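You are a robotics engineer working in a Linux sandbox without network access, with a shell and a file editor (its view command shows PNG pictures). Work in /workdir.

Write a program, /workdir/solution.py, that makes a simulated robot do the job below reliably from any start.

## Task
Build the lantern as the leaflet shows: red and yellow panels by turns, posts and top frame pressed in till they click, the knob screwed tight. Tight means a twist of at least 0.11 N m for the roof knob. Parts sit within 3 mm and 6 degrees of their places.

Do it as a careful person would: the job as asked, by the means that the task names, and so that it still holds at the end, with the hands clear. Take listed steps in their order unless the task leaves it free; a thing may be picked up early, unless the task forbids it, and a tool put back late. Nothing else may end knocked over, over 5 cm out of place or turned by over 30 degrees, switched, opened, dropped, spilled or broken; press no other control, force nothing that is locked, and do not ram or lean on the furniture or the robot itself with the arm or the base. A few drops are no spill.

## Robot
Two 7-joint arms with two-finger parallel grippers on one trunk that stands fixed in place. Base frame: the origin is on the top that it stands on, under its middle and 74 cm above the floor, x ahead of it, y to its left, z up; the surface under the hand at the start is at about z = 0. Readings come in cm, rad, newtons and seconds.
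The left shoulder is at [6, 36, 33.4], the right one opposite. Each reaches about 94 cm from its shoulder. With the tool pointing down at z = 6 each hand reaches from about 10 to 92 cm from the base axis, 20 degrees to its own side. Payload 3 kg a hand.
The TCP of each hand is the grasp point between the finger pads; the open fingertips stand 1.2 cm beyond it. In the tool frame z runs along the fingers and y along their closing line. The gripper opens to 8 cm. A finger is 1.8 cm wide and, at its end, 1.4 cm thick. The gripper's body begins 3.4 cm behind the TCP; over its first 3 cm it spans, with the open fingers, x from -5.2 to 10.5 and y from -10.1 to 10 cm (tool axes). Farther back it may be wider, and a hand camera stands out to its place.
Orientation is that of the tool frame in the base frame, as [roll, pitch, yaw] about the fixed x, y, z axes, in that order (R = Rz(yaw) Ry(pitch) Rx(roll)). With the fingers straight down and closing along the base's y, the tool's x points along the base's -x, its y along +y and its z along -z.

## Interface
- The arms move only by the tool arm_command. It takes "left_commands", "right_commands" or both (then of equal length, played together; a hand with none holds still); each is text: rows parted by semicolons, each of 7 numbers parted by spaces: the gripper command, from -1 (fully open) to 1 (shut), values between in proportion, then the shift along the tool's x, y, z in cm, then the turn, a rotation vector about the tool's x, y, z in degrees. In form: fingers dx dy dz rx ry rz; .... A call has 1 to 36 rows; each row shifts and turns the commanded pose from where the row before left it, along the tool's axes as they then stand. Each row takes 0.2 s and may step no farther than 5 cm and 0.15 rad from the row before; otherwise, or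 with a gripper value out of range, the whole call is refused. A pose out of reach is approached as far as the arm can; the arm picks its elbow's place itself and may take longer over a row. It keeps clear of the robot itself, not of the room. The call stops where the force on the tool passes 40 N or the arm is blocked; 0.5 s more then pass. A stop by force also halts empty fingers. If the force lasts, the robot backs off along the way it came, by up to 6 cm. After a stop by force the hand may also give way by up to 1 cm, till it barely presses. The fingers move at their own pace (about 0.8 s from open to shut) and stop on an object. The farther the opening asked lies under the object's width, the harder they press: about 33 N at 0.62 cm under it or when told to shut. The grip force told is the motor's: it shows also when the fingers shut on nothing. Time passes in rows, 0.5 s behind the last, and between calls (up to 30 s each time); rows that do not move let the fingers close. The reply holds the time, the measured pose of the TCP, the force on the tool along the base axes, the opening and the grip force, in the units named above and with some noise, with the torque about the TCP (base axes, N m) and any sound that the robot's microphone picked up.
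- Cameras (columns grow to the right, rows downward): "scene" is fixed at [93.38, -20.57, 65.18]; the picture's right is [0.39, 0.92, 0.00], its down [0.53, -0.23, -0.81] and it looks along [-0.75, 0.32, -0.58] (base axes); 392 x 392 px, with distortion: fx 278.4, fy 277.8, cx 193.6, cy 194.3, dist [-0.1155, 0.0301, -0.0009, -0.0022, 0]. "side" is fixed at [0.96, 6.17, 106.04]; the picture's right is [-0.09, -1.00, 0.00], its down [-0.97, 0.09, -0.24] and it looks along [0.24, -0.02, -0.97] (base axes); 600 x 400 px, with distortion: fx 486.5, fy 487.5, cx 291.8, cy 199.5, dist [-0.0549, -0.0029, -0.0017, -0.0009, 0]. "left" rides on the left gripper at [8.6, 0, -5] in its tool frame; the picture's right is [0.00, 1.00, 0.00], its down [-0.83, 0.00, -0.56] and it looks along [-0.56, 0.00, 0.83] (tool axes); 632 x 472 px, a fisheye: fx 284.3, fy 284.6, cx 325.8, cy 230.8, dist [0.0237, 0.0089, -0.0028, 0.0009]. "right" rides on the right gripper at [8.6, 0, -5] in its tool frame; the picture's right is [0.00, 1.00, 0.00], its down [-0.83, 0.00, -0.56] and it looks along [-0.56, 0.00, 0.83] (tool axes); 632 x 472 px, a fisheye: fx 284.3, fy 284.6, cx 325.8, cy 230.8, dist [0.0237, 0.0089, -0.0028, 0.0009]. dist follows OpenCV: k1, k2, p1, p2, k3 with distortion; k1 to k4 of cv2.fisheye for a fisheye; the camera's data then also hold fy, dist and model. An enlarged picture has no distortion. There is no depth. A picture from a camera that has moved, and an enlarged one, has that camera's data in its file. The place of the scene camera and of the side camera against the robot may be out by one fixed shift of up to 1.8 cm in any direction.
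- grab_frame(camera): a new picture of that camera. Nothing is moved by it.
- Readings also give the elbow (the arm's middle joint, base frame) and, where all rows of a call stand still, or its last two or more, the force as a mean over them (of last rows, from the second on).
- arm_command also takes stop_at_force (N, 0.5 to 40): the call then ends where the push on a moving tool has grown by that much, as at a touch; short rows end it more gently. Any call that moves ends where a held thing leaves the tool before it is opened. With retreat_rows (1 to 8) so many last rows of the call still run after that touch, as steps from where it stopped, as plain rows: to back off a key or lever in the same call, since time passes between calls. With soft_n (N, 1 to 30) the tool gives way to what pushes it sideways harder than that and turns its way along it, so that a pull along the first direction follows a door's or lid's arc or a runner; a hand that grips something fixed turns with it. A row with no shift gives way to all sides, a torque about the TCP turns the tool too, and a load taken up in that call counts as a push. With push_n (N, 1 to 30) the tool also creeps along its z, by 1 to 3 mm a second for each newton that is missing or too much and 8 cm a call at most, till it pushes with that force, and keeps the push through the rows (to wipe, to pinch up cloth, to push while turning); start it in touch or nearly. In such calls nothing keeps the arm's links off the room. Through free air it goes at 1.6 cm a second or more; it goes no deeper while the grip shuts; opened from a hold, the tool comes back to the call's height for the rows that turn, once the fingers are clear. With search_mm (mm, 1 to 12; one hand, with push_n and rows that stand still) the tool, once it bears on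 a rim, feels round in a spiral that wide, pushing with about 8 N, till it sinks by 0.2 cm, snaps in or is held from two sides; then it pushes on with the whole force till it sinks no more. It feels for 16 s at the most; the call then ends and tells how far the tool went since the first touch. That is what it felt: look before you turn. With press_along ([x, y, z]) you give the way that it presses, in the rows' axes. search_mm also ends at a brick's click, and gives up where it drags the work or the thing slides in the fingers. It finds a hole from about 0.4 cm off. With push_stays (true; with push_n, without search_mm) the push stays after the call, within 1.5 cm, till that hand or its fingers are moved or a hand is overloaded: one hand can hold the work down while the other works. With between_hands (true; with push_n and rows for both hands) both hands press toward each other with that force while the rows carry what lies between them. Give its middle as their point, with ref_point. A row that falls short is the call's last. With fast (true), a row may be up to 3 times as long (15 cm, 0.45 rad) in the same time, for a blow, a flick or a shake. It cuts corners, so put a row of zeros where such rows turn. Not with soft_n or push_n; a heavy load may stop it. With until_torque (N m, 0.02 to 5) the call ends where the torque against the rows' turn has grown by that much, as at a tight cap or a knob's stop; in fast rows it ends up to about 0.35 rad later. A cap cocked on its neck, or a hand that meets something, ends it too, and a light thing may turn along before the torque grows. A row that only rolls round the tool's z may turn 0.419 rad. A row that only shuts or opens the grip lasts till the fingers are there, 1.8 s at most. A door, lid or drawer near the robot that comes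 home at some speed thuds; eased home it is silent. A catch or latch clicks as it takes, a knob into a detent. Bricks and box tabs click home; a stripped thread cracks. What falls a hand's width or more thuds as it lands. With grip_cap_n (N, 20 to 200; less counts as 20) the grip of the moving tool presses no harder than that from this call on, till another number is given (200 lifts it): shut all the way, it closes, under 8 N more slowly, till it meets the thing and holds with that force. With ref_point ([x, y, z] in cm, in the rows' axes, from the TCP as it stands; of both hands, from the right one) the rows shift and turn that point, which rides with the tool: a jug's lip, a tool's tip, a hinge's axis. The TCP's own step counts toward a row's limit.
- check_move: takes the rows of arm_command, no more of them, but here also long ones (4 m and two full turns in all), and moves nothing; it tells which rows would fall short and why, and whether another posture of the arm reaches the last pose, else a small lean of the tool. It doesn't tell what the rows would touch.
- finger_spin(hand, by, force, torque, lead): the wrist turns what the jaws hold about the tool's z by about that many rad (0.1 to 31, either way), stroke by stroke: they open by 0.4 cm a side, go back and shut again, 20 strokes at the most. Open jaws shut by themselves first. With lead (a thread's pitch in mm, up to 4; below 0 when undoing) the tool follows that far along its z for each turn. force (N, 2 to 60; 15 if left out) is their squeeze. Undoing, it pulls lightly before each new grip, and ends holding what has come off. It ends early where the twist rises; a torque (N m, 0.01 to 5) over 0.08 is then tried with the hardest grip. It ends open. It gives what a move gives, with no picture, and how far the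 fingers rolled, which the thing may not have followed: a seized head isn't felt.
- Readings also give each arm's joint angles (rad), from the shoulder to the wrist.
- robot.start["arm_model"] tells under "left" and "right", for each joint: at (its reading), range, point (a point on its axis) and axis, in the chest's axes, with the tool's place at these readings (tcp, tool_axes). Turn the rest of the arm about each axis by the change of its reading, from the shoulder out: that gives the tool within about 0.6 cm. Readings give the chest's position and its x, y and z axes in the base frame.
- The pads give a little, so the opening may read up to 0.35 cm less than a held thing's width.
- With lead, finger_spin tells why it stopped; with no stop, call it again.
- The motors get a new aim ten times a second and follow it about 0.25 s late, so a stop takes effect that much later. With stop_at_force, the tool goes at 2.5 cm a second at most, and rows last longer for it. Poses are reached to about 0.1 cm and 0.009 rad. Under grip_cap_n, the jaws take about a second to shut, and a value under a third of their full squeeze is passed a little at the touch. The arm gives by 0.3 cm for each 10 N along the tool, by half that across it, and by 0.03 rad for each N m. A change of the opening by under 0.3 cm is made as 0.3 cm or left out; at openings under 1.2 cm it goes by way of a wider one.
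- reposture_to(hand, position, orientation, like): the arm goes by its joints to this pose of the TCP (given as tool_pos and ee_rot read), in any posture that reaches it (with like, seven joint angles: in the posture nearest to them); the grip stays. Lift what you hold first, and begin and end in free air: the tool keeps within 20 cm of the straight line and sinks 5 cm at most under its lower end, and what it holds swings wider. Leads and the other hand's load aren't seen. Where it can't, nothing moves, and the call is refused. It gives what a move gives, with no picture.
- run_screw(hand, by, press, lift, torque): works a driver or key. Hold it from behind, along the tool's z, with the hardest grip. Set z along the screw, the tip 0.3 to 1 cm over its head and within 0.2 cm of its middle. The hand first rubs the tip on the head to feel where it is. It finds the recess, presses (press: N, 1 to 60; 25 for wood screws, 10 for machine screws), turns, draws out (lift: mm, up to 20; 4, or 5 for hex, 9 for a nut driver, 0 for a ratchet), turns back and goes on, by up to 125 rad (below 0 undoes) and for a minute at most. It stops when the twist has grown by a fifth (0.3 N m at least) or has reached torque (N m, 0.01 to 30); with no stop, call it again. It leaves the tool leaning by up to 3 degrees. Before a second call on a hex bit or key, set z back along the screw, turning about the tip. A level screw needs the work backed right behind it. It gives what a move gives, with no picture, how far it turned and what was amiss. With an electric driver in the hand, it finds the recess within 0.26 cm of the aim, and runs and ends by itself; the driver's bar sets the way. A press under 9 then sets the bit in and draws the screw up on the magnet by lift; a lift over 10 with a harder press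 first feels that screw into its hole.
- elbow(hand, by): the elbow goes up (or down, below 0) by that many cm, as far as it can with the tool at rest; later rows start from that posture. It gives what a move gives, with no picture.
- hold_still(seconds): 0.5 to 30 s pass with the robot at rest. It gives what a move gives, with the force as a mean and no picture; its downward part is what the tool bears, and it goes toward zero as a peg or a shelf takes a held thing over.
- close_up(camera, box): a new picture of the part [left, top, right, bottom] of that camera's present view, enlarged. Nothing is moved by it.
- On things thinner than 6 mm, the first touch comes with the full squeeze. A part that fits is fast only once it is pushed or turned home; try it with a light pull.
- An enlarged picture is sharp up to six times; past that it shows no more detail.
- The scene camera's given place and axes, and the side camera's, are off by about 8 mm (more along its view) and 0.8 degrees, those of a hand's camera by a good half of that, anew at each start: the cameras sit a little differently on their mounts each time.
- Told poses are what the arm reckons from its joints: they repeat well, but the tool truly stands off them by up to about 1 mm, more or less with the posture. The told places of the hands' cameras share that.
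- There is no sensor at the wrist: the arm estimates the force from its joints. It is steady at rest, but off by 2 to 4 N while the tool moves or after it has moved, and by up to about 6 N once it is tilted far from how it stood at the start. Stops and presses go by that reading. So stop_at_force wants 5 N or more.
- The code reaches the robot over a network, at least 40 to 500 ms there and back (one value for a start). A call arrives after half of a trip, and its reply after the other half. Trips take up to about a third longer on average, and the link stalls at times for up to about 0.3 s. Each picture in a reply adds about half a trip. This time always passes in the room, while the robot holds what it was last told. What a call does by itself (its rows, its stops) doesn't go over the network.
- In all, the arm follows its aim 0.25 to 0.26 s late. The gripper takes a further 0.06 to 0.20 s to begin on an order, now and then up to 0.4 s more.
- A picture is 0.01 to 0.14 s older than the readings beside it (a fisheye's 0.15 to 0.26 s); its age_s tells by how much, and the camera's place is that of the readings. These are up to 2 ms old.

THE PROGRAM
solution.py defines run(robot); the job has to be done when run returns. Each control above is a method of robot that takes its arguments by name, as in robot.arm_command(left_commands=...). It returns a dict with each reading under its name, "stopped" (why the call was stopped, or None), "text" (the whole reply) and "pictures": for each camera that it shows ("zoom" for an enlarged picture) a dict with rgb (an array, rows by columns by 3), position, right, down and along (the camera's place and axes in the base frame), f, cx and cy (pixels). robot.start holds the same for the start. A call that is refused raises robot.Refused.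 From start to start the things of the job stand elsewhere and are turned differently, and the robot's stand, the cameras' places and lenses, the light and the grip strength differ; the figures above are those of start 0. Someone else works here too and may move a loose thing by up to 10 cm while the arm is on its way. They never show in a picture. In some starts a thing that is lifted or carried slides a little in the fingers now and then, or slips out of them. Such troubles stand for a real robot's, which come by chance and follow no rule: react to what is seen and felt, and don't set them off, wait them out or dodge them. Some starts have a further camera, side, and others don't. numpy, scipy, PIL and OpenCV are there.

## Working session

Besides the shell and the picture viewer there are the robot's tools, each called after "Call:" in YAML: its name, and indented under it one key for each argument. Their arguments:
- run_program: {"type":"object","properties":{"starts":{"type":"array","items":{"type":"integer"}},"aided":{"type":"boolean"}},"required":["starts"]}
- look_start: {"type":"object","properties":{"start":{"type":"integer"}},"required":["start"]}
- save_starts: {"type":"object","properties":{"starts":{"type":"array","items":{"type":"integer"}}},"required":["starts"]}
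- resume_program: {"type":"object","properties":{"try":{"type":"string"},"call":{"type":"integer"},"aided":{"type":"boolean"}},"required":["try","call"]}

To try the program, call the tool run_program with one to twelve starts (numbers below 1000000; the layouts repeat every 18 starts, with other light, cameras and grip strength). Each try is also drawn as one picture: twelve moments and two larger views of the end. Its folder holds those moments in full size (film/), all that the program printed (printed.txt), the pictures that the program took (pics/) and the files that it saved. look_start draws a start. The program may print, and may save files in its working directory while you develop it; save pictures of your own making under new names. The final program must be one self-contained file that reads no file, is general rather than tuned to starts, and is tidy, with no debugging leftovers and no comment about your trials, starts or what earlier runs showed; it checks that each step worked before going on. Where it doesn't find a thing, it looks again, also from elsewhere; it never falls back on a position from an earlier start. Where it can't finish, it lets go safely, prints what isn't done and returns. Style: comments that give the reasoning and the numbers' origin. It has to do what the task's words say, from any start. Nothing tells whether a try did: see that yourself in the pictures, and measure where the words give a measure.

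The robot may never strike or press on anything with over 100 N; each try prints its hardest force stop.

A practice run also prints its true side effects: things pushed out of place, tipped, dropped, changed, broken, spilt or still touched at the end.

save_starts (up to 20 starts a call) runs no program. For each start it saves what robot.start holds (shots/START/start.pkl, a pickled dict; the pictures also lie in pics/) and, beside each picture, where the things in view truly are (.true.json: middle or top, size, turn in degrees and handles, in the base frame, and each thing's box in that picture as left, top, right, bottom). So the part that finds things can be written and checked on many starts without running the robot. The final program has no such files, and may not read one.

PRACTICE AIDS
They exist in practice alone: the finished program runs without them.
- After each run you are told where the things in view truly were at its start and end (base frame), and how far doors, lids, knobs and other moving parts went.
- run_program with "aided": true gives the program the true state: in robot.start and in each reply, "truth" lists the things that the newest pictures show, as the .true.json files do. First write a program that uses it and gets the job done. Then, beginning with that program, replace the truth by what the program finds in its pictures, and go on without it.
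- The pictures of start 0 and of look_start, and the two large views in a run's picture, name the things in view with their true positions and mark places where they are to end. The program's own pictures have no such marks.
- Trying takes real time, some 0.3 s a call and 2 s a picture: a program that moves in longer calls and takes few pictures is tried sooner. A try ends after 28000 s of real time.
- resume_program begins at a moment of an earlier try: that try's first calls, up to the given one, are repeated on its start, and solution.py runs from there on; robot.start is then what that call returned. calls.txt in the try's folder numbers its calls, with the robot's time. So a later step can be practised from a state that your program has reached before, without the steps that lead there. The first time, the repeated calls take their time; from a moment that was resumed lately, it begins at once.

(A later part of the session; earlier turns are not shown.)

```bash
cd /workdir && wc -l src/* && cat src/6_planner*
```

```text
    37 src/0_dev.txt
   121 src/1_geometry.py
   257 src/2_vision.py
   303 src/3_kinds.py
   322 src/4_finding.py
   287 src/5_arm.py
   531 src/6_planner.py
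   664 src/7_job.py
  2522 total

# ------------------------------------------------------------------------------------------------
# Choosing arms, grips and routes
# ------------------------------------------------------------------------------------------------

class Unfinished(Exception):
    """The job can't go on."""


class Setback(Exception):
    """A step went wrong, and is to be tried again after a new look."""


# One way to move a part: the arm, the tool's pose at the pick, the part's pose in the tool frame,
# the part's width and the jaws' opening, the part's pose at the goal, and its seat on the base
# (None if it is only set down).
Way = namedtuple("Way", "arm tool hold width opening goal seat")

LOOK_DISTANCE = 7.0     # a part is measured from this far before its grip
FINGER_ROOM = 0.6       # beside the part, for each open finger
CRUISE = 26.0           # at this height a held post passes over the standing ones, and the fingers over the knob


def in_the_open(pose):
    """Whether the hand is clear of the pedestals however it turns."""
    return pose[0, 3] > 28 or abs(pose[1, 3]) > 62


def crowding(gap, least, ample):
    """A cost that is 0 with an ample gap, rises to 3 at the least allowed, and is infinite below."""
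    return np.where(gap < least, np.inf, 3 * np.clip((ample - gap) / (ample - least), 0, 1) ** 2)


def squared(pose):
    """A lying round part's pose, spun about its own axis till its y is level."""
    if abs(pose[2, 2]) > 0.9:
        return pose
    level = unit(np.cross(UP, pose[:3, 2]))
    out = pose.copy()
    out[:3, :2] = np.c_[np.cross(level, pose[:3, 2]), level]
    return out


class Planner:
    def __init__(self, arms, table):
        self.arms, self.table = arms, table
        self.busy = set(arms)       # the arms that aren't parked

    def obstacles(self, *without):
        """Things that have been seen only from afar may stand 0.5 cm off."""
        return np.vstack([MAST, self.table.racks] + [thing.spheres + [0, 0, 0, 0.5 * (not thing.known)]
                                                     for thing in self.table.things if thing not in without])

    def costs(self, arm, tools, width, obstacles):
        """How awkward each tool pose is; infinite where it can't be taken."""
        costs = np.full(len(tools), np.inf)
        keep = np.flatnonzero((tools[:, 2, 2] < 0.1)
                              & (lowest(tools, width) > self.table.floor(tools[:, :3, 3]) - 0.03))
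        if not len(keep):
            return costs
        strain, _, links = arm.postures(tools[keep])
        # The robot keeps its wrists about 18 cm from its pedestals' axes.
        clear = cdist(links[:, :3].reshape(-1, 3), PEDESTALS[:, :3]).reshape(len(keep), -1).min(1)
        strain += 3 * np.clip((23 - clear) / 6, 0, 1.6) ** 2
        strain += crowding(pedestal_room(tools[keep]), -0.2, 2.5) + crowding(hand_gaps(tools[keep], width, PEDESTALS), 0.3, 1.5)
        strain += 0.04 * np.maximum(0, length(tools[keep, :2, 3] - arm.shoulder[:2]) - 45)
        keep, links, strain = (values[np.isfinite(strain)] for values in (keep, links, strain))
        if not len(keep):
            return costs
        tall = obstacles[obstacles[:, 2] > 4]
        room = (cdist(links.reshape(-1, 3), tall[:, :3]) - tall[:, 3]).min(1).reshape(len(keep), -1)
        room = np.minimum(room, links[..., 2] - 1.5).min(1) - 6.0       # the links' radius
        lean = np.arccos(np.clip(-tools[keep, 2, 2], -1, 1))
        costs[keep] = (strain + 1.0 * lean ** 2 + 1.0 * lean + crowding(room, 0.0, 5.0)
                       + crowding(hand_gaps(tools[keep], width, obstacles), 0.15, 1.3))
        return costs

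    # ---- routes. A load is a (thing, way) pair, or None for an empty hand.

    def room_along(self, poses, load):
        """The least gap on a path for the hand and for its load."""
        poses = subdivided(poses, 3, 10)
        thing, way = load or (None, None)
        obstacles = np.vstack([self.obstacles(thing), PEDESTALS])
        gaps = [hand_gaps(poses, way.width if load else OPEN, obstacles).min(), pedestal_room(poses).min() + 2]
        if load:
            gaps += [sphere_gap(moved_balls(pose @ way.hold, thing.kind.spheres), obstacles) for pose in poses]
        return min(gaps)

    def ways_out(self, arm, pose, height, load=None):
        """Paths from the pose up and out into the open, where the hand is free to turn; the
        roomiest first. Beside a pedestal the hand may have to rise only a little, or to back off
        along its fingers, so as to pass under the shoulder. And a wrist that rises past its own
        shoulder folds the elbow up to its stop, unless the flange keeps 33 cm from it."""
        paths, flange = [], -20.7 * pose[:3, 2]
        for rise, back in ((height, 0), (11, 0), (3, 9), (7, 0), (3, 0), (3, 4), (0, 4), (0, 0))[:6 if load else 8]:
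            lifted = raised(pose, np.clip(height - pose[2, 3], 0, rise))
            clear = lifted @ shift(0, 0, -back)
            x, y, z = clear[:3, 3]
            y = arm.side * np.clip(arm.side * y, -18, 66)
            unfolded = arm.shoulder[0] - flange[0] + np.sqrt(max(0, 33 ** 2 - (y + flange[1] - arm.shoulder[1]) ** 2))
            outside = clear.copy()
            outside[:3, 3] = min(52, max(x, 32, unfolded * (height >= CRUISE))), y, max(z, height)
            paths.append([lifted, clear, outside] if back else [lifted, outside])
            if height < CRUISE or in_the_open(pose) and x > unfolded - 3:
                return paths
        rooms = np.array([min(3.0, self.room_along(path, load)) for path in paths])
        return [paths[k] for k in np.argsort(-rooms, kind="stable")[:5] if rooms[k] > min(0.8, rooms.max() - 0.1)]

    def routes(self, arm, start, goal, load=None):
        """Yields routes at the least height that keeps clear of everything on the way across."""
        roll = arm.reading("joint angles")[6] if np.allclose(start, arm.pose) else None

        def through(out, back):
            return [*out, *arm.swing(out[-1], back[-1], roll), *back[-2::-1], goal]

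        if load:
            # It is carried low where there is room, so that it doesn't fall far if it slips out.
            thing, way = load
            hang = max(end[2, 3] - apply(end @ way.hold, thing.kind.spheres[:, :3])[:, 2].min() for end in (start, goal))
            for height in (height for height in (hang + 6.5, hang + 11.5) if height < CRUISE):
                path = through(*(self.ways_out(arm, end, height, load)[0] for end in (start, goal)))
                if self.room_along(path[:-1], load) > 1.5 and np.isfinite(
                        self.costs(arm, subdivided(path[:-1], 6, 20), way.width, self.obstacles(thing))).all():
                    yield path
                    break
        for height in (CRUISE, 32, 40):
            outs, backs = (self.ways_out(arm, end, height, load) for end in (start, goal))
            if self.room_along([outs[0][-1], *arm.swing(outs[0][-1], backs[0][-1], roll)], load) > 2.0:
                break
        for i, j in sorted(np.ndindex(len(outs), len(backs)), key=sum)[:8]:
            yield through(outs[i], backs[j])

    def route(self, arm, goal, load=None):
        """The first route from where the arm stands that the robot confirms, or None."""
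        return next((path for path in self.routes(arm, arm.pose, goal, load) if arm.reaches(path)), None)

    def withdraw(self, arm, height=CRUISE, load=None):
        """Takes the hand up into the open; if no other way is free, then back the way it came."""
        for _ in range(4):
            outs = self.ways_out(arm, arm.pose, height, load)
            if arm.way_back and length(arm.way_back[0][:3, 3] - arm.pose[:3, 3]) < 10:
                outs.append(arm.way_back)
            out = next((out for out in outs if arm.reaches(out)), None)
            if out and not arm.follow(out) or not self.work_loose(arm, load):
                return

    def work_loose(self, arm, load):
        """For an arm that is caught between its own limits: of the short moves in all directions,
        makes the one that gains the most room from the shoulders. Returns whether there was one."""
        def freedom(path):
            points = apply(path[-1], np.outer([0, -20.7], UP))
            return np.hypot(points[:, 0] - 6, np.abs(points[:, 1]) - 36).sum() + 0.5 * points[0, 2]

        start = arm.pose
        paths = [[raised(start, rise), shift(*step) @ raised(start, rise)] for rise in (0, 2.5)
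                 for step in np.vstack([circle(size, slope * size, 8) for size in (4, 9) for slope in (-0.5, 0, 0.6)])]
        least = min(0.5, self.room_along([start, start], load) - 0.1)
        for path in sorted(paths, key=freedom, reverse=True)[:60]:
            if path[-1][2, 3] > min(start[2, 3] - 0.1, 12) and self.room_along(path, load) > least and arm.reaches(path):
                note("LOOSE", arm.name, describe(start), describe(path[-1]))  #DEV
                arm.follow(path, stop_at_force=12)
                return True
        return False

    def untwist(self, arm, load=None):
        """Brings a wandered elbow back up. That swings the hand, so it is done high over the table."""
        self.withdraw(arm, 40, load)
        if arm.pose[2, 3] > 37:
            pose = arm.pose if load else downward(heading(arm.pose[:3, 3] - arm.shoulder))
            pose[:3, 3] = 42, arm.pose[1, 3], 40
            arm.reposture(pose)
        note("UNTWIST", arm.name, describe(arm.pose), arm.reading("joint angles"))  #DEV

    def park(self, arm):
        """Swings the arm out to its own side, where it leaves the whole table to the other."""
        place = shift(14, 76 * arm.side, 38) @ downward(80 * arm.side)
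        self.withdraw(arm, 38)
        if arm.pose[2, 3] > 35:
            arm.reposture(place)
        if not arm.is_at(place):
            self.travel(arm, place)
        self.busy.remove(arm)

    def use(self, arm):
        """Parks the other arm, and draws this one out of a tight place. Arms with a load stay."""
        for other in self.arms:
            if other is not arm and other in self.busy and not other.shut:
                self.park(other)
        if arm in self.busy and not arm.shut:
            if not in_the_open(arm.pose):
                self.withdraw(arm)
            if arm.twisted:
                note("twisted", arm.reading("joint angles"))  #DEV
                self.untwist(arm)

    def travel(self, arm, goal, load=None):
        path = self.route(arm, goal, load)
        stopped = arm.follow(path) if path else "out of reach"
        if stopped == "out of reach":
            note("REPOSTURE", arm.link.readings["text"][:200])  #DEV
            self.untwist(arm, load)
            path = self.route(arm, goal, load)
            stopped = arm.follow(path) if path else stopped
        note("travel", arm.name, describe(goal), step_between(arm.pose, goal), stopped, "via z%.0f" % max(p[2, 3] for p in path or [goal]))  #DEV
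        if stopped or not arm.is_at(goal):
            raise Setback(f"the {arm.name} arm didn't get through")
        outside = [k for k, pose in enumerate(path) if in_the_open(pose)]
        arm.way_back = [] if in_the_open(goal) else path[max(outside, default=0):][::-1]

    def go(self, arm, goal):
        self.use(arm)
        self.busy.add(arm)
        self.travel(arm, goal)

    def aside(self, arm, tool, step, held=None):
        """The tool pose moved by the level part of the step or by its opposite, whichever is easier."""
        sides = np.array([shift(*way * length(step) * unit(step * [1, 1, 0])) @ tool for way in (-1, 1)])
        costs = self.costs(arm, sides, OPEN, self.obstacles(held))
        return sides[np.argmin(np.minimum(costs, 50) + 0.02 * length(sides[:, :3, 3] - arm.shoulder))]

    def lookout(self, thing, way):
        """Where the hand stands to measure the thing: straight before its grip, or beside that
        place if the thing is edge-on or hidden from there."""
        look = backed(way.tool, LOOK_DISTANCE)
        eye = (look @ way.arm.camera)[:3, 3]
        if thing.kind.facing(thing.pose, eye) < 0.5:
            return self.aside(way.arm, look, 5 * thing.pose[:3, 1])
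        if hidden(eye, thing.spheres[:, :3], self.table.spheres(thing) + [0, 0, 0, 0.1]).mean() > 0.8:
            return self.aside(way.arm, look, 8 * look[:3, 1])
        return look

    def overlooking(self, arm, tool, rise):
        """A leaning hand's camera looks past what lies under it. So that hand rises, to lift its
        load over the posts, and stands back till the lantern is well within its picture."""
        for back in range(0, 21, 3):
            pose = shift(*(rise * (back > 0) * UP - back * unit(tool[:3, 2] * [1, 1, 0]))) @ tool
            x, _, z = (inverse(pose) @ self.table.lantern.pose)[:3, 3] - arm.camera[:3, 3]
            if tool[2, 2] < -0.9 or 3 < np.degrees(np.arctan2(-x, z)) < 55:
                break
        return pose

    def first_reachable(self, options):
        """Goes to the cheapest of (cost, arm, tool pose) that the robot can reach; returns the arm."""
        for cost, arm, tool in sorted(options, key=lambda option: option[0])[:12]:
            self.use(arm)
            if np.isfinite(cost) and self.route(arm, tool):
                self.go(arm, tool)
                return arm
        raise Setback("no place to look from")

    def go_and_see(self, thing, earlier=(), holder=None):
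        """Brings a hand camera to where it sees the thing freely, from another side than the earlier
        views, and returns its arm. If one arm holds the thing, the other looks from its own side."""
        sight = unit(np.array([-0.35, 0.0, 1.0]))       # in the tool frame; it passes the fingers
        near = (24 if holder else 16) + np.ptp(thing.spheres[:, :3], axis=0).max()
        tools = np.array([downward(yaw, pitch) for yaw in range(0, 360, 30) for pitch in (-15, 0, 20, 45, 65)] * 2)
        distances = np.repeat([near, near + 10], len(tools) // 2)
        eyes = thing.middle - distances[:, None] * (tools[:, :3, :3] @ sight)
        tools[:, :3, 3] = eyes - tools[:, :3, :3] @ self.arms[0].camera[:3, 3]
        obstacles = np.vstack([self.obstacles(), holder.spheres if holder else NO_BALLS])
        blockers = np.vstack([self.obstacles(thing), PEDESTALS, holder.spheres if holder else NO_BALLS])
        blockers = blockers[length(blockers[:, :3] - thing.middle) < near + 20]
        costs = 12 * np.array([hidden(eye, thing.spheres[:, :3], blockers).mean() for eye in eyes])
        costs += 0.1 * (distances - near) + 10 * (1 - thing.kind.facing(thing.pose, eyes))
        costs += crowding(hand_gaps(tools, OPEN, obstacles), 2.5, 5.0)
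        for view in earlier:
            costs += [0.15 * max(0, 40 - angle_between(eye - thing.middle, view.eye - thing.middle)) for eye in eyes]
< truncated lines 279-320 >
...) for tool in tools[fits]]), opening, obstacles)
                    for distance in (2.0, 4.5, LOOK_DISTANCE)]
            on_the_way = crowding(np.min(gaps, axis=0), 0.15, 0.6)
            for arm in self.arms:
                costs = np.full(len(tools), np.inf)
                costs[fits] = self.costs(arm, tools[fits], opening, obstacles) + on_the_way
                costs += grip.cost + 5 * lift + 5 * slant + abs(slew) / 12 + 0.3 * (arm not in self.busy)
                for row in np.arange(len(tools)).reshape(len(tilts), -1):
                    found += [(costs[k], Way(arm, tools[k], inverse(tools[k]) @ turned, grip.width, opening, None, None))
                              for k in row[np.argsort(costs[row])[:4]] if np.isfinite(costs[k])]
        return found

    def goals(self, thing, seats):
        """Where the thing may go: groups of (cost, pose, seat), the cheapest first in each.
        Setting it down for a new grip costs extra."""
        kind, extra = thing.kind, 6.0 + 6 * thing.set_down
        spots = self.free_spots(thing) if kind.small else []
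        upright = self.stand_goals(thing) if kind in self.table.stands else self.upright_goals(thing, spots)
        # A panel is laid down again only once it can then be stood up.
        lying = [] if seats and self.at_rack_end(thing) else self.lying_goals(thing, spots)
        groups = [[(extra + cost, pose, None) for cost, pose in sorted(group, key=lambda goal: goal[0])]
                  for group in (upright, lying)]
        return [group for group in ([(0.0, self.table.lantern.pose @ seat, seat) for seat in seats], *groups) if group]

    def at_rack_end(self, thing):
        """A panel that lies flat is stood up by a hand that leans far, and that has room only at
        the rack's far end. Returns what stands there, if the thing is such a panel."""
        if isinstance(thing.kind, Panel) and not self.table.racked(thing):
            end = max(self.table.stands[thing.kind], key=lambda stand: stand[0, 3])
            return next((other for other in self.table.things if self.table.racked(other)
                         and length(other.pose[:3, 3] - end[:3, 3]) < 1.2), None)
        return None

    def stand_goals(self, thing):
        """The rack's free places. Those farthest from the robot leave the most grips open."""
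        stands, others = sorted(self.table.stands[thing.kind], key=lambda stand: -stand[0, 3]), self.table.spheres()
        if self.table.racked(thing) and any(other.pose[2, 2] < 0.9 for other in self.table.of(RED) + self.table.of(YELLOW)):
            del stands[0]       # kept for the fallen panel
        free = [stand for stand in stands if sphere_gap(moved_balls(stand, thing.kind.spheres), others) > 0.3]
        return [(0.7 * k, stand) for k, stand in enumerate(free)]

    def upright_goals(self, thing, spots):
        """Standing it on a free spot is of use if it doesn't stand now, or stands elsewhere. The
        knob rights itself from 20 degrees, as it would tip only from 33."""
        leans = [(0, 0)] + [(lean, yaw) for lean in (10, 20) for yaw in ALL_ROUND if thing.kind is KNOB]
        return [(lean / 10, shift(*spot) @ shift(0, 0, 0.86 * np.sin(np.radians(lean))) @ turn("z", yaw) @ turn("y", lean))
                for spot in spots if thing.pose[2, 2] < 0.9 or length((spot - thing.middle)[:2]) > 10
                for lean, yaw in leans]

    def lying_goals(self, thing, spots):
        """What is upside down has to lie first; anything else is laid down only as a last resort.
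        It is laid so that a hand that leans over its top end by 45 degrees can take it up again."""
        kind, rise = thing.kind, thing.pose[2, 2]
        if rise > 0.9 and kind not in self.table.stands:
            return []
        poses = [shift(*spot) @ turn("z", yaw) @ kind.centred(rest)
                 for spot in spots for yaw in range(0, 360, 30) for rest in kind.rests[1:]]
        poses = [pose for pose in poses if length(pose[:3, 3] - thing.pose[:3, 3]) > 4 or pose[:3, 2] @ thing.pose[:3, 2] < 0.7]
        if not poses:
            return []
        tools = np.array([shift(*(pose @ kind.grips[0].frame)[:2, 3], max(pose[2, 3], self.table.floor(pose[None, :3, 3])[0] + 1.6))
                          @ downward(heading(pose[:3, 2]), 45) for pose in poses])
        obstacles, rack = self.obstacles(thing), self.table.stands.get(kind)
        costs = np.min([self.costs(arm, tools, 5.6, obstacles) for arm in self.arms
                        if not rack or arm.side * rack[0][1, 3] > 0], axis=0)       # the one that reaches the rack
        costs += 4 if rise < -0.5 else 10 + 8 * max(rise, 0)
        return [(cost, pose) for cost, pose in zip(costs, poses)
                if np.isfinite(cost) and sphere_gap(moved_balls(pose, kind.spheres), obstacles) > 1]

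    def free_spots(self, thing):
        """The roomiest flat spot before each arm and between the two, not so near to an arm that
        its elbow would have to fold."""
        spots = self.table.spots((16, 47), (-54, 55), 3)
        spots = spots[length(np.abs(spots[:, :2]) - self.arms[0].shoulder[:2]) > 30]
        obstacles = self.obstacles(thing)
        room = cdist(spots[:, :2], obstacles[:, :2]) - obstacles[:, 3]
        merit = np.minimum(room.min(1), 7) + 0.3 * np.minimum(room[:, obstacles[:, 2] > 3].min(1), 20)
        merit -= 0.05 * length(np.abs(spots[:, :2]) - (40, 25))
        best = [np.argmax(np.where(np.abs(spots[:, 1] - y) <= 18, merit, -np.inf)) for y in (-36, 0, 36)]
        return [spots[k] for k in best if room[k].min() > 4]

    def places(self, thing, way, goals):
        """The way completed by each of the best goals of a group, with their costs."""
        kind, options = thing.kind, []
        spins = np.array([turn("z", spin) for spin in range(0, 360, kind.period or 15)])
        for cost, pose, seat in goals:
            # The jaws have to open level, or one of them would shove the part.
            slant = np.abs((pose @ spins @ inverse(way.hold))[:, 2, 1])
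            level = slant < min(0.2, slant.min() + 0.03)
            options += [(cost, pose @ spin, None if seat is None else seat @ spin) for spin in spins[level]]
        if not options:
            return []
        poses = np.array([pose for _, pose, _ in options])
        tools = poses @ inverse(way.hold)
        # The fingertips have to stay above the top. A part that is laid down may fall the last bit.
        lift = np.maximum(0, 0.1 + self.table.floor(tools[:, :3, 3]) - lowest(tools, way.width))
        poses[:, 2, 3] += lift
        costs = self.costs(way.arm, poses @ inverse(way.hold), max(1.4, way.width + 2 * FINGER_ROOM), self.obstacles(thing))
        costs += [cost for cost, _, _ in options] + np.where(lift > 1.1 * (poses[:, 2, 2] < 0.5), np.inf, 3 * lift)
        if kind is KNOB and options[0][2] is not None:
            costs[tools[:, 2, 2] > -0.996] = np.inf       # it is screwed on by turning about the tool's axis
        return [(costs[k], way._replace(goal=poses[k], seat=options[k][2]))
                for k in np.argsort(costs)[:4] if np.isfinite(costs[k])]

    def approach(self, thing, way):
        """A path to the way's pick that the robot confirms, or None."""
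        self.use(way.arm)
        paths = (path + [backed(way.tool, LOOK_DISTANCE), way.tool]
                 for path in self.routes(way.arm, way.arm.pose, self.lookout(thing, way)))
        return next((path for path in paths if way.arm.reaches(path)), None)

    def delivers(self, thing, way, approach):
        """Whether the robot can go on from the end of the approach to the way's goal."""
        tool = way.goal @ inverse(way.hold)
        paths = self.routes(way.arm, approach[-1], raised(tool, thing.kind.fitting.hover), (thing, way))
        return any(way.arm.reaches([*approach, *path, tool]) for path in paths)

    def choose(self, thing, seats):
        """The cheapest way to move the thing that the robot confirms, or None. Goals are worked out
        only for the picks that come to the front of the queue."""
        groups, order = self.goals(thing, seats), itertools.count()
        queue = [(cost + goals[0][0], next(order), 0, way, goals) for cost, way in self.picks(thing) for goals in groups]
        heapq.heapify(queue)
        refused = []        # tool poses that the robot can't reach; those like them are put off
        while queue and len(refused) < 40:
            cost, _, delay, way, goals = heapq.heappop(queue)
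            arm, ends = way.arm, [way.tool] + ([] if way.goal is None else [way.goal @ inverse(way.hold)])
            apart = [length(step_between(end, pose) * [0.1, 0.1, 0.1, 1, 1, 1])
                     for other, pose in refused + 3 * thing.failed if other is arm for end in ends]
            doubt = 0.7 * sum(gap < 0.45 for gap in apart)
            if min(apart, default=1) < 1e-6:
                continue
            if doubt > delay:
                heapq.heappush(queue, (cost + doubt - delay, next(order), doubt, way, goals))
            elif way.goal is None:
                for extra, whole in self.places(thing, way, goals):
                    heapq.heappush(queue, (cost - goals[0][0] + extra, next(order), delay, whole, None))
            else:
                approach = self.approach(thing, way)
                if approach and self.delivers(thing, way, approach):
                    note("WAY", round(cost, 1), arm.name, describe(way.tool), "->", describe(ends[1]), way.seat is not None, way.width)  #DEV
                    return way
                note(" way?", round(cost, 1), arm.name, describe(way.tool), "->", describe(ends[1]), bool(approach), arm.link.readings["text"][:170])  #DEV
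                refused.append((arm, ends[bool(approach)]))
        return None

    def in_the_way(self, thing):
        """A small part that has to move before the thing can, or None."""
        others = [other for other in self.table.things if other is not thing and other.kind.small]
        options = []
        for cost, way in sorted(self.picks(thing, *others), key=lambda option: option[0])[:80]:
            path = np.array([backed(way.tool, distance) for distance in (0, 3.5, LOOK_DISTANCE)])
            blocking = [other for other in others if hand_gaps(path, way.opening, other.spheres).min() < 0.7]
            if blocking:
                options.append((cost + 5 * len(blocking), way, blocking))
        for _, way, blocking in sorted(options, key=lambda option: option[0])[:20]:
            if self.approach(thing, way):
                return min(blocking, key=lambda other: length(other.middle - thing.middle))
        return None

    def drag_steps(self, thing):
        """Level steps for a fallen part, the best first, with their costs: for what the part would
        run into, and for how hard it would be to take where it ends, however it has turned by then."""
        steps = np.vstack([circle(distance, 0, 16) for distance in (4, 7, 11, 15)])
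        obstacles, along = self.obstacles(thing), heading(thing.pose[:3, 2])
        ends = (thing.middle + steps) * [1, 1, 0]
        ends[:, 2] = self.table.floor(ends) + 1.6
        tools = np.array([shift(*end) @ downward(along + swing + flip, pitch) for end in ends
                          for swing in (-25, 25) for flip in (0, 180) for pitch in (0, 45)])
        grips = np.min([self.costs(arm, tools, 5.6, obstacles) for arm in self.arms], axis=0)
        costs = np.minimum(grips.reshape(len(steps), 2, -1).min(2), 10).mean(1) + 0.15 * length(steps)
        near = np.vstack([obstacles, PEDESTALS])
        near = near[length(near[:, :3] - thing.middle) < 32]
        touch = min(0, sphere_gap(thing.spheres, near))
        for k, step in enumerate(steps):
            gaps = [sphere_gap(thing.spheres + np.r_[part * step, 0], near)
                    for part in np.linspace(0, 1, 1 + int(length(step)))[1:]]
            costs[k] += 2 * np.maximum(0, touch - np.array(gaps)).sum() ** 0.5
        costs += thing.stuck * RANDOM.random(len(steps))        # so that what failed isn't just repeated
        return [(costs[k], steps[k]) for k in np.argsort(costs)[:10]]

    def choose_drag(self, thing):
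        """The arm, the tool's pose on the thing and the step by which to drag it, or None."""
        spheres = thing.spheres[np.argsort(-thing.spheres[:, 2])]
        spheres = spheres[np.unique(np.round((spheres[:, :2] - thing.middle[:2]) / 2.5), axis=0, return_index=True)[1]]
        tools = np.array([shift(x, y, z + radius) @ downward(yaw, pitch) @ shift(-0.9 * np.sign(-pitch), 0, -1.2)
                          for x, y, z, radius in spheres for yaw in range(0, 360, 20) for pitch in (0, 25, 45, 60)])
        obstacles = self.obstacles(thing)
        free = hand_gaps(np.array([backed(tool, LOOK_DISTANCE) for tool in tools]), OPEN, obstacles) > 0.3
        tools = tools[free & (hand_gaps(shift(0, 0, 2) @ tools, 0, thing.spheres) > 0.2)]
        options, steps = [], self.drag_steps(thing)
        for arm in self.arms:
            costs = self.costs(arm, tools, 0, obstacles)
            best = [k for k in np.argsort(costs)[:60] if np.isfinite(costs[k])]
            for cost, step in steps if best else ():
                later = np.max([self.costs(arm, shift(*part * step) @ tools[best], 0, obstacles)
                                for part in (0.25, 0.5, 0.75, 1)], axis=0)
                # Taken by its leading end, it trails behind the fingers.
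                lead = (apply(tools[best], 1.2 * UP[None])[:, 0] - thing.middle) @ unit(step)
                totals = cost + 0.5 * np.maximum(costs[best], later) + 0.3 * np.abs(lead - 2)
                options += [(totals[k], arm, tools[best[k]], step) for k in np.argsort(totals)[:3]]
        for cost, arm, tool, step in sorted(options, key=lambda option: option[0])[:20]:
            self.use(arm)
            end = shift(*step) @ tool
            if np.isfinite(cost) and any(arm.reaches([*path, tool, end, backed(end, LOOK_DISTANCE)])
                                         for path in self.routes(arm, arm.pose, backed(tool, LOOK_DISTANCE))):
                note("DRAG", round(cost, 1), arm.name, describe(tool), step)  #DEV
                return arm, tool, step
        return None

    def still_fits(self, thing, way):
        """Whether the hand has room at the goal with the hold as it has turned out."""
        tool = way.goal @ inverse(way.hold)
        return np.isfinite(self.costs(way.arm, tool[None], way.width + 0.4, self.obstacles(thing))[0])

    def choose_again(self, thing, way, seats):
        """A new goal for a thing that has shifted in the fingers."""
        options = [option for goals in self.goals(thing, seats) for option in self.places(thing, way, goals)]
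        for _, whole in sorted(options, key=lambda option: option[0]):
            if self.delivers(thing, whole, [way.arm.pose]):
                return whole
        return None
```

```bash
cd /workdir && sed -n 1,420p src/7_job*
```

```text
# ------------------------------------------------------------------------------------------------
# Looking
# ------------------------------------------------------------------------------------------------

CONFIRMED = 0.45    # share of edges; true fits reach 0.65 to 0.95
CERTAIN = 0.78      # no false fit reaches this share

# How far a part may be off in the fingers (tool axes; cm, rad) if it has stayed put, and if it has slid.
STAYED = np.r_[0.12, 0.06, 0.1, np.radians([0.4, 1.2, 1.5])]
SLID = np.r_[0.5, 0.06, 0.7, np.radians([0.4, 6, 4])]

# Tool poses (x, y, z, yaw) from which the left camera overlooks the table; the right one's are
# their mirror images. The first three are always taken; the others serve a wider search.
OUTLOOKS = [(38, 34, 36, -15), (38, 29, 36, -90), (34, 24, 36, -175),
            (52, 44, 32, -170), (29, 54, 34, -10), (32, 10, 30, -180), (52, 14, 36, -150)]


class Eyes:
    """Finds and measures things with the hand cameras, and keeps the table up to date."""

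    def __init__(self, arms, table, planner):
        self.arms, self.table, self.planner = arms, table, planner

    def robot_parts(self, arm):
        """What of the robot may stand in this arm's pictures, besides its own fingers."""
        return np.vstack([PEDESTALS, MAST] + [other.spheres for other in self.arms if other is not arm])

    def glance(self, arm, load=NO_BALLS):
        view = arm.glance(np.vstack([self.robot_parts(arm), load]))
        if arm.table is not None:
            view.colours = colour_maps(view, arm.table)
        return view

    def zoom(self, arm, spheres, margin=0.5):
        corners = spheres[:, None, :3] + (spheres[:, None, 3:] + margin) * np.vstack([np.eye(3), -np.eye(3)])
        view = arm.zoom(corners.reshape(-1, 3), self.robot_parts(arm))
        view.colours = colour_maps(view, arm.table)
        return view

    def measure(self, kind, pose, views, sigma, without, load=NO_BALLS, frame=None):
        """Fits a pose, leaving out the edges that the load and all things but one hide."""
        spheres = np.vstack([self.table.spheres(without), load])
        spheres = spheres[length(spheres[:, :3] - pose[:3, 3]) < 35] * [1, 1, 1, 0.85]
        found, fit = fit_pose(kind, pose, views, sigma, spheres, frame)
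        overlay(kind, pose, found, fit, views, sigma, spheres, "" if frame is None else "framed")  #DEV
        return found, fit

    def outlook(self, arm, x, y, z, yaw):
        self.planner.go(arm, shift(x, y * arm.side, z) @ downward(yaw * arm.side))
        arm.rest()
        return self.glance(arm)

    def survey(self):
        """Finds everything, and calibrates the cameras on the way."""
        for arm in self.arms:
            arm.follow([raised(arm.pose, max(0, 37 - arm.pose[2, 3]))])
        views = {}
        for arm in self.arms:
            views[arm] = [self.outlook(arm, *place) for place in OUTLOOKS[:3]]
            arm.table = table_chroma(views[arm])
            for view in views[arm]:
                view.colours = colour_maps(view, arm.table)
        every = [view for arm in self.arms for view in views[arm]]
        self.find_large_things(every)
        for arm in reversed(self.arms):
            self.calibrate(arm)
            for view in views[arm]:
                view.remount(arm.mount)
        base = self.table.lantern.pose
        self.find_large_things(every)
        self.table.lantern.pose, self.table.lantern.known = base, True
        self.table.read_racks(every)
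        for kind in (HOLDER, KNOB, CANDLE):
            pose, score = self.table.find(kind, every, rests=kind.rests[:2 if kind is KNOB else 1])
            note("found", kind.name, describe(pose), score)  #DEV
            self.table.things.append(Thing(kind, pose))

    def find_large_things(self, views):
        """The trays lie to either side and the leaflet at the back, all squarely to the robot."""
        self.table.things, square, base = [], (-10, 0, 10), Lantern()
        for kind, area, yaws in ((TRAY, [(15, 55), (0, 55)], square), (TRAY, [(15, 55), (-55, 0)], square),
                                 (LEAFLET, [(50, 90), (-30, 30)], square), (ROOF, Table.AREA, None),
                                 (base, Table.AREA, None), (FRAME, Table.AREA, None)):
            pose, score = self.table.find(kind, views, area, kind.rests[:1], yaws)
            note("found", kind.name, describe(pose), score)  #DEV
            if score < SEEN / 2:
                raise Setback(f"the {kind.name} wasn't found")
            self.table.things.append(Thing(kind, pose, known=kind in (TRAY, LEAFLET)))
        self.table.lantern = self.table.of(base)[0]

    def calibrate(self, arm):
        """Finds how the camera truly sits on the hand, from the base seen from four sides.

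        The base's height is known. A mount error moves the base's apparent place round with the
        hand's yaw, and the far picture tells an error of angle from one of place."""
        base, views, apparent = self.table.lantern, [], []
        for yaw, height, aside in ((-180, 20, (2, 0)), (-90, 14, (0, 0)), (-90, 34, (0, 22)), (0, 17, (-3, 0))):
            x, y = base.pose[:2, 3]
            self.planner.go(arm, shift(x + aside[0], y + aside[1] * arm.side, height) @ downward(yaw * arm.side))
            arm.rest()
            view = self.zoom(arm, base.spheres, 1.5)
            pose, _ = self.table.search(BASE, [view], base).refine(base.pose[None], spread(0.8, 0.5, 0, 3))
            pose, fit = self.measure(BASE, pose, [view], spread(0.4, 0.8, 0.5, 2), base)
            if fit.share < CONFIRMED:
                raise Setback("the base isn't where it was seen")
            views.append(view)
            apparent.append(pose)

        def placing(values, view):
            return (inverse(view.told @ nudged(np.eye(4), values[:6]))
                    @ nudged(base.pose, [*values[6:8], 0, 0, 0, values[8]]))

        def misses(values):
            holes = circle(6, 2.25, 6)
            return np.concatenate([values / doubt] + [
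                (view.pixels(apply(placing(values, view), holes)) - view.project(apply(pose, holes))).ravel()
                for view, pose in zip(views, apparent)])

        doubt = np.r_[spread(0.6, 0.6, 0.5, 0.5), 2, 2, 0.1]
        rough = least_squares(misses, np.zeros(9)).x
        fit = fit_edges(BASE, views, lambda step, view: placing(rough + step, view),
                        np.r_[spread(0.1, 0.1, 0.25, 0.25), 0.1, 0.1, 0.01])
        values = rough + fit.step
        note("mount", arm.name, values, fit.share, fit.doubt)  #DEV
        if fit.share < 0.65:
            raise Setback("the base moved while the camera was calibrated")
        arm.mount = values[:6]
        base.pose = nudged(base.pose, [*values[6:8], 0, 0, 0, values[8]])

    def inspect(self, thing):
        """Measures a thing from two sides, or more if need be, and notes whether it is there.
        Returns the whole pictures."""
        wholes, zooms = [], []
        for _ in range(4):
            arm = self.planner.go_and_see(thing, wholes)
            arm.rest()
            if self.table.racked(thing) and not wholes and self.sight_loose(arm, thing):
                break
            wholes.append(self.glance(arm))
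            if self.table.seek(thing, wholes, around(thing.middle)):
                search = CloseSearch(thing, wholes, self.table)
                candidates = search.candidates()
                thing.found_at(candidates[0][0])
                zooms.append(self.zoom(arm, thing.spheres, 2.0))
                enough = CERTAIN if len(zooms) == 2 else 0.65
                if len(zooms) > 1 and self.identify(thing, zooms, search, candidates) > enough:
                    break
            elif len(wholes) > 1:       # from one side alone, it may be hidden or edge-on
                break
        return wholes

    def identify(self, thing, zooms, search, candidates):
        """Finds how the thing lies. Colours leave some of that open, so the likely poses are tried
        on the edges in turn. Returns the share of them that the pictures confirm."""
        kind, fits = thing.kind, []

        def merit(entry):
            # A part seldom comes to stand on its head.
            pose, fit = entry
            return fit.count * fit.share * (1 if pose[2, 2] > -0.5 else 0.85)

        for start, sigma in candidates:
            middle = shift(*Thing(kind, start).middle)
            fits += [self.measure(kind, start @ twin, zooms, sigma, thing, frame=middle)
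                     for twin in (STANDING, *kind.twins)]
            pose, fit = max(fits, key=merit)
            if fit.share > CERTAIN:
                break
        thing.found_at(pose)
        thing.known = fit.share > CONFIRMED and search.scores(pose[None])[0] > SEEN
        note("identify", kind.name, describe(pose), fit.share, search.scores(pose[None])[0], "#%d" % _N[0])  #DEV
        return fit.share

    def locate(self, thing):
        """Looks where the thing should be, then over the whole table from more and more places.
        Returns whether it was found."""
        places = [(arm, place) for place in OUTLOOKS for arm in self.arms]
        places.sort(key=lambda entry: entry[0].side * thing.middle[1] < 0)
        if thing.perch is not None and self.sight_perched(thing):
            return True
        views = self.inspect(thing)
        while places and not thing.known:
            views += [self.outlook(arm, *place) for arm, place in places[:3]]
            del places[:3]
            if self.table.seek(thing, views, Table.AREA):
                views += self.inspect(thing)
        return thing.known

    def sight_perched(self, thing):
        """Whether a part that fell over its seat has stayed there, in it or askew on it."""
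        kind, seated, fallen, wholes, zooms = thing.kind, thing.perch, thing.pose, [], []
        thing.pose = seated
        for _ in range(2):
            arm = self.planner.go_and_see(thing, wholes)
            arm.rest()
            wholes.append(self.glance(arm))
            zooms.append(self.zoom(arm, thing.spheres, 2.0 if kind.small else 5.0))
        search = self.table.search(kind, wholes, thing, self.table.lantern)
        starts = [seated, raised(seated, kind.fitting.depth)]
        starts += [search.refine(starts[1][None], spread(2, 1, 10, 15), 10)[0] for _ in range(3)]
        pose, fit = max((self.measure(Upper(kind, kind.fitting.depth * kind.small), start, zooms, spread(0.3, 0.3, 3, 3), thing)
                         for start in starts), key=lambda entry: entry[1].share * entry[1].count)
        note("perched", kind.name, describe(pose), fit.share, fit.count)  #DEV
        thing.known, thing.perch = fit.share > 0.65 and fit.count > 30, None
        thing.pose = pose if thing.known else fallen
        return thing.known

    def sight_loose(self, arm, thing):
        """Takes the thing's pose as this arm's own camera has it; returns whether it is there."""
        kind = thing.kind
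        view = self.zoom(arm, thing.spheres, 1.0)
        if self.table.racked(thing):
            # It can lean a little in its stand, a panel only sideways.
            sigma = np.r_[0.35, 0.35, 0.05, np.radians([1.5, 0.3 if kind.period else 1.5, 1.5])]
            pose, fit = self.measure(Upper(kind, 1.7), thing.pose, [view], sigma, thing)
        else:
            pose, fit = self.measure(kind, thing.pose, [view], spread(0.25, 0.05, 0.5, 2), thing)
        thing.known = fit.share > CONFIRMED
        if thing.known:
            thing.pose = pose
        return thing.known

    def sight_hold(self, arm, thing, hold, doubtful):
        """The held part's pose in the tool frame. The jaws centre it, but it may have slid along
        them. From the hand's own camera a slide can look like a tilt, so when in doubt the other
        hand's camera looks too."""
        kind, tool = thing.kind, arm.pose
        held = Thing(kind, tool @ hold)
        views = [self.zoom(arm, held.spheres)]
        pose, fit = self.measure(kind, held.pose, views, STAYED, thing, frame=tool)
        if fit.share < CERTAIN or doubtful:
            views = [self.zoom(arm, held.spheres, 2.0)] + self.sight_from_beside(arm, held)
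            fits = [self.measure(kind, held.pose, views, STAYED, thing, frame=tool)]
            fits += [self.measure(kind, raised(held.pose, -drop), views, SLID, thing, frame=tool) for drop in (0, 1.5)]
            slid = max(fits[1:], key=lambda entry: entry[1].share)
            pose, _ = slid if slid[1].share > max(fits[0][1].share + 0.05, CONFIRMED) else fits[0]
        return inverse(tool) @ pose

    def sight_from_beside(self, holder, thing):
        """The other hand's picture of a held thing, in a list; that is empty if it can't get one."""
        try:
            arm = self.planner.go_and_see(thing, holder=holder)
            arm.rest()
            views = [self.zoom(arm, thing.spheres, 2.5)]
        except Setback:
            views = []
        self.planner.use(holder)
        return views

    def sight_lantern(self, arm, held, load):
        """Measures the lantern afresh, since it stands loose and each push may shift it."""
        lantern = self.table.lantern
        spheres = lantern.spheres
        view = self.zoom(arm, spheres[spheres[:, 2] > lantern.kind.shown[0][1][2, 3]])
        sigma = spread(0.2, 0.08, 0.2, 1.5) if lantern.known else spread(0.5, 0.08, 0.2, 8)
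        pose, fit = self.measure(lantern.kind, lantern.pose, [view], sigma, held, load)
        lantern.known = fit.share > CONFIRMED and fit.count > 25
        if not lantern.known:
            pose, score = self.table.find(lantern.kind, [self.glance(arm, load)], around(lantern.middle),
                                          without=[lantern, held])
            note("lantern?", describe(pose), score)  #DEV
            if score < SEEN:
                return
        lantern.found_at(pose)

    def sight_slot(self, arm, held, stand, load):
        """A slot leaves 0.05 cm to each side, less than an arm is off from one posture to another.
        So it is measured from where the arm is now, unless its neighbours hide it."""
        view = self.zoom(arm, moved_balls(stand, SLOT.spheres))
        pose, fit = self.measure(SLOT, stand, [view], spread(0.15, 0.02, 0.1, 0.7), held, load)
        return pose if fit.share > 0.65 and fit.count > 15 else stand

    def sight_seated(self, arm, thing):
        """The pose of a part that has been let go in its seat, or None if it isn't there."""
        kind, sunk = thing.kind, thing.kind.fitting.depth * (thing.pose[2, 3] < BASE.top)
        sigma = np.r_[0.1, 0.05, 0.1, np.radians([3, 0.3, 0.5])] if kind.period else spread(0.12, 0.25, 1, 1)
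        pose, fit = self.measure(Upper(kind, sunk), thing.pose, [self.zoom(arm, thing.spheres)], sigma, thing)
        return pose if fit.share > CONFIRMED and length(pose[:3, 3] - thing.pose[:3, 3]) < 0.6 else None


# ------------------------------------------------------------------------------------------------
# Handling
# ------------------------------------------------------------------------------------------------

# The knob sinks 0.64 cm on a thread of 1 mm pitch. It is twisted to twice the 0.11 N m asked for,
# as the wrist's torque is known only to about 0.1 N m.
THREAD_DEPTH, THREAD_TURN, TWIST = 0.64, 2150, 0.22
STROKE = 238        # degrees; as far as the wrist rolls between its end stops


class Builder:
    def __init__(self, robot):
        self.link, self.table = Link(robot), Table()
        self.arms = [Arm(self.link, "left"), Arm(self.link, "right")]
        self.planner = Planner(self.arms, self.table)
        self.eyes = Eyes(self.arms, self.table, self.planner)
        self.held = None        # the way of the part that is in a hand

    def pick(self, thing, way):
        """Takes the thing up. Its pose stays that of the place it came from."""
        arm, kind = way.arm, thing.kind
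        arm.fingers = -1.0
        before = thing.pose
        self.planner.go(arm, self.planner.lookout(thing, way))
        arm.rest()
        if not self.eyes.sight_loose(arm, thing):
            raise Setback(f"the {kind.name} isn't where it was")
        tool = thing.pose @ inverse(before) @ way.tool
        if self.table.racked(thing):
            self.table.remember_stand(thing)
        if not any(arm.reaches([backed(tool, LOOK_DISTANCE), tool, *out])
                   for out in self.planner.ways_out(arm, tool, CRUISE, (thing, way))):
            raise Setback(f"in this posture the arm couldn't lift the {kind.name} out")
        arm.fingers = 1 - way.opening / 4
        arm.follow([backed(tool, LOOK_DISTANCE), backed(tool, 4.5)], stop_at_force=12)
        arm.settle(backed(tool, 4.5), 0.08)
        arm.follow([tool], stop_at_force=12)
        if length(arm.pose[:3, 3] - tool[:3, 3]) > 0.35:
            raise Setback(f"the hand met something on its way to the {kind.name}")
        arm.settle(tool, 0.08)
        if isinstance(kind, Panel) and abs(thing.pose[2, 1]) > 0.9:
            arm.follow([raised(tool, -0.5)], stop_at_force=6)       # lying flat, it needs all the hold there is
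        off = (inverse(arm.pose) @ tool)[:3, 3] * [1, 0, 1]
        arm.set_width(0)
        note("gripped", kind.name, arm.width, off)  #DEV
        if not max(0.12, way.width - 0.45) < arm.width < way.width + 0.5:
            arm.set_width(way.opening)
            thing.fell_at(thing.middle)
            raise Setback(f"the {kind.name} wasn't caught")
        thing.pose = tool @ way.hold
        self.held = way._replace(hold=shift(*off) @ way.hold)

    def check_hold(self, thing):
        """Raises a setback if the part has slipped out. It is then sought under the hand."""
        way, kind = self.held, thing.kind
        if way.arm.width < 0.5 * way.width:
            self.held, way.arm.fingers = None, -1.0
            thing.fell_at(Thing(kind, way.arm.pose @ way.hold).middle)
            if way.seat is not None and length((thing.middle - way.goal[:3, 3])[:2]) < (4 if kind.small else 9):
                thing.perch = way.goal
            raise Setback(f"the {kind.name} slipped out")

    def carry(self, thing, goal):
        arm = self.held.arm
        try:
            step = step_between(arm.pose, goal)
            short = [raised(arm.pose, step[2]), goal]
            if length(step[:2]) < 5 and length(step[3:]) < 0.15 and arm.reaches(short):
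                arm.follow(short)
            else:
                self.planner.travel(arm, goal, (thing, self.held))
            arm.rest()
        finally:
            self.check_hold(thing)

    def aim(self, thing, doubtful=False):
        """Hovers by the goal, and measures both the part in the fingers and the lantern."""
        arm, kind, lantern = self.held.arm, thing.kind, self.table.lantern
        for attempt in range(3):
            way = self.held
            hover = raised(way.goal, kind.fitting.hover) @ inverse(way.hold)
            if way.seat is not None and kind in (FRAME, ROOF):
                # These hide the lantern under them, so it is sighted past their side.
                hover = self.planner.aside(arm, raised(hover, 2), (15 + 2 * attempt) * hover[:3, 1], thing)
            elif way.seat is not None:
                # A panel's dark foot shows against the table, but not against the slot and the posts.
                outward = 4 * (way.width < 0.5) * unit((way.goal - lantern.pose)[:3, 3] * [1, 1, 0])
                hover = self.planner.overlooking(arm, shift(*outward) @ hover, RED.fitting.hover - kind.fitting.hover)
            self.carry(thing, hover)
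            self.held = way = way._replace(hold=self.eyes.sight_hold(arm, thing, way.hold, doubtful))
            self.check_hold(thing)
            load = moved_balls(arm.pose @ way.hold, kind.spheres)
            if way.seat is None:
                if isinstance(kind, Panel) and self.table.is_stand(kind, way.goal):
                    self.held = way._replace(goal=self.eyes.sight_slot(arm, thing, way.goal, load))
                return
            self.eyes.sight_lantern(arm, thing, load)
            self.held = way._replace(goal=lantern.pose @ way.seat)
            if lantern.known:
                return
        raise Setback("the lantern can't be made out")

    def lower(self, thing, offsets):
        """Lowers the part by feel and presses it home; returns whether it got there. Each time
        that it meets the rim instead, it is lifted and tried at the next offset."""
        way, fitting, clicks = self.held, thing.kind.fitting, self.link.clicks
        arm, aimed = way.arm, way.goal @ inverse(way.hold)
        depth = fitting.depth if way.seat is not None else 1.6 * self.table.is_stand(thing.kind, way.goal)

        def above():
            self.check_hold(thing)
            return arm.pose[2, 3] - aimed[2, 3]

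        def home():
            if way.seat is None:
                return above() < 0.6
            return self.link.clicks > clicks if fitting.clicks else abs(above()) < min(0.3, 0.6 * fitting.depth)

        if length(arm.pose[:2, 3] - aimed[:2, 3]) > 1.5:
            arm.follow([raised(aimed, above())])
        if fitting.hover > depth + 3:
            arm.settle(raised(aimed, fitting.hover - 0.5), 0.05)
        for offset in offsets:
            tool = shift(*way.goal[:3, :3] @ offset) @ aimed
            if not arm.follow([raised(tool, depth + 0.4)], stop_at_force=8):
                arm.settle(raised(tool, depth + 0.4))
                arm.follow([raised(tool, -0.8)], stop_at_force=8)
            note(" touch", above(), offset[:2], step_between(tool, arm.pose)[:2], arm.reading("contact_force"))  #DEV
            if not home() and -0.3 < above() < depth - 0.12:
                # It has found the chamfer, so a firm push can only bring it home.
                arm.follow([raised(arm.pose, -above() - 1.5)], stop_at_force=fitting.force)
                arm.rest()
                note(" pressed", above(), step_between(tool, arm.pose)[:2], arm.reading("contact_force"), self.link.clicks)  #DEV
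            if home() or not 0.1 < above() < depth + 0.4:
                break
            arm.follow([raised(arm.pose, depth + 1.0 - above())])
        return home()

    def put(self, thing, seats):
```

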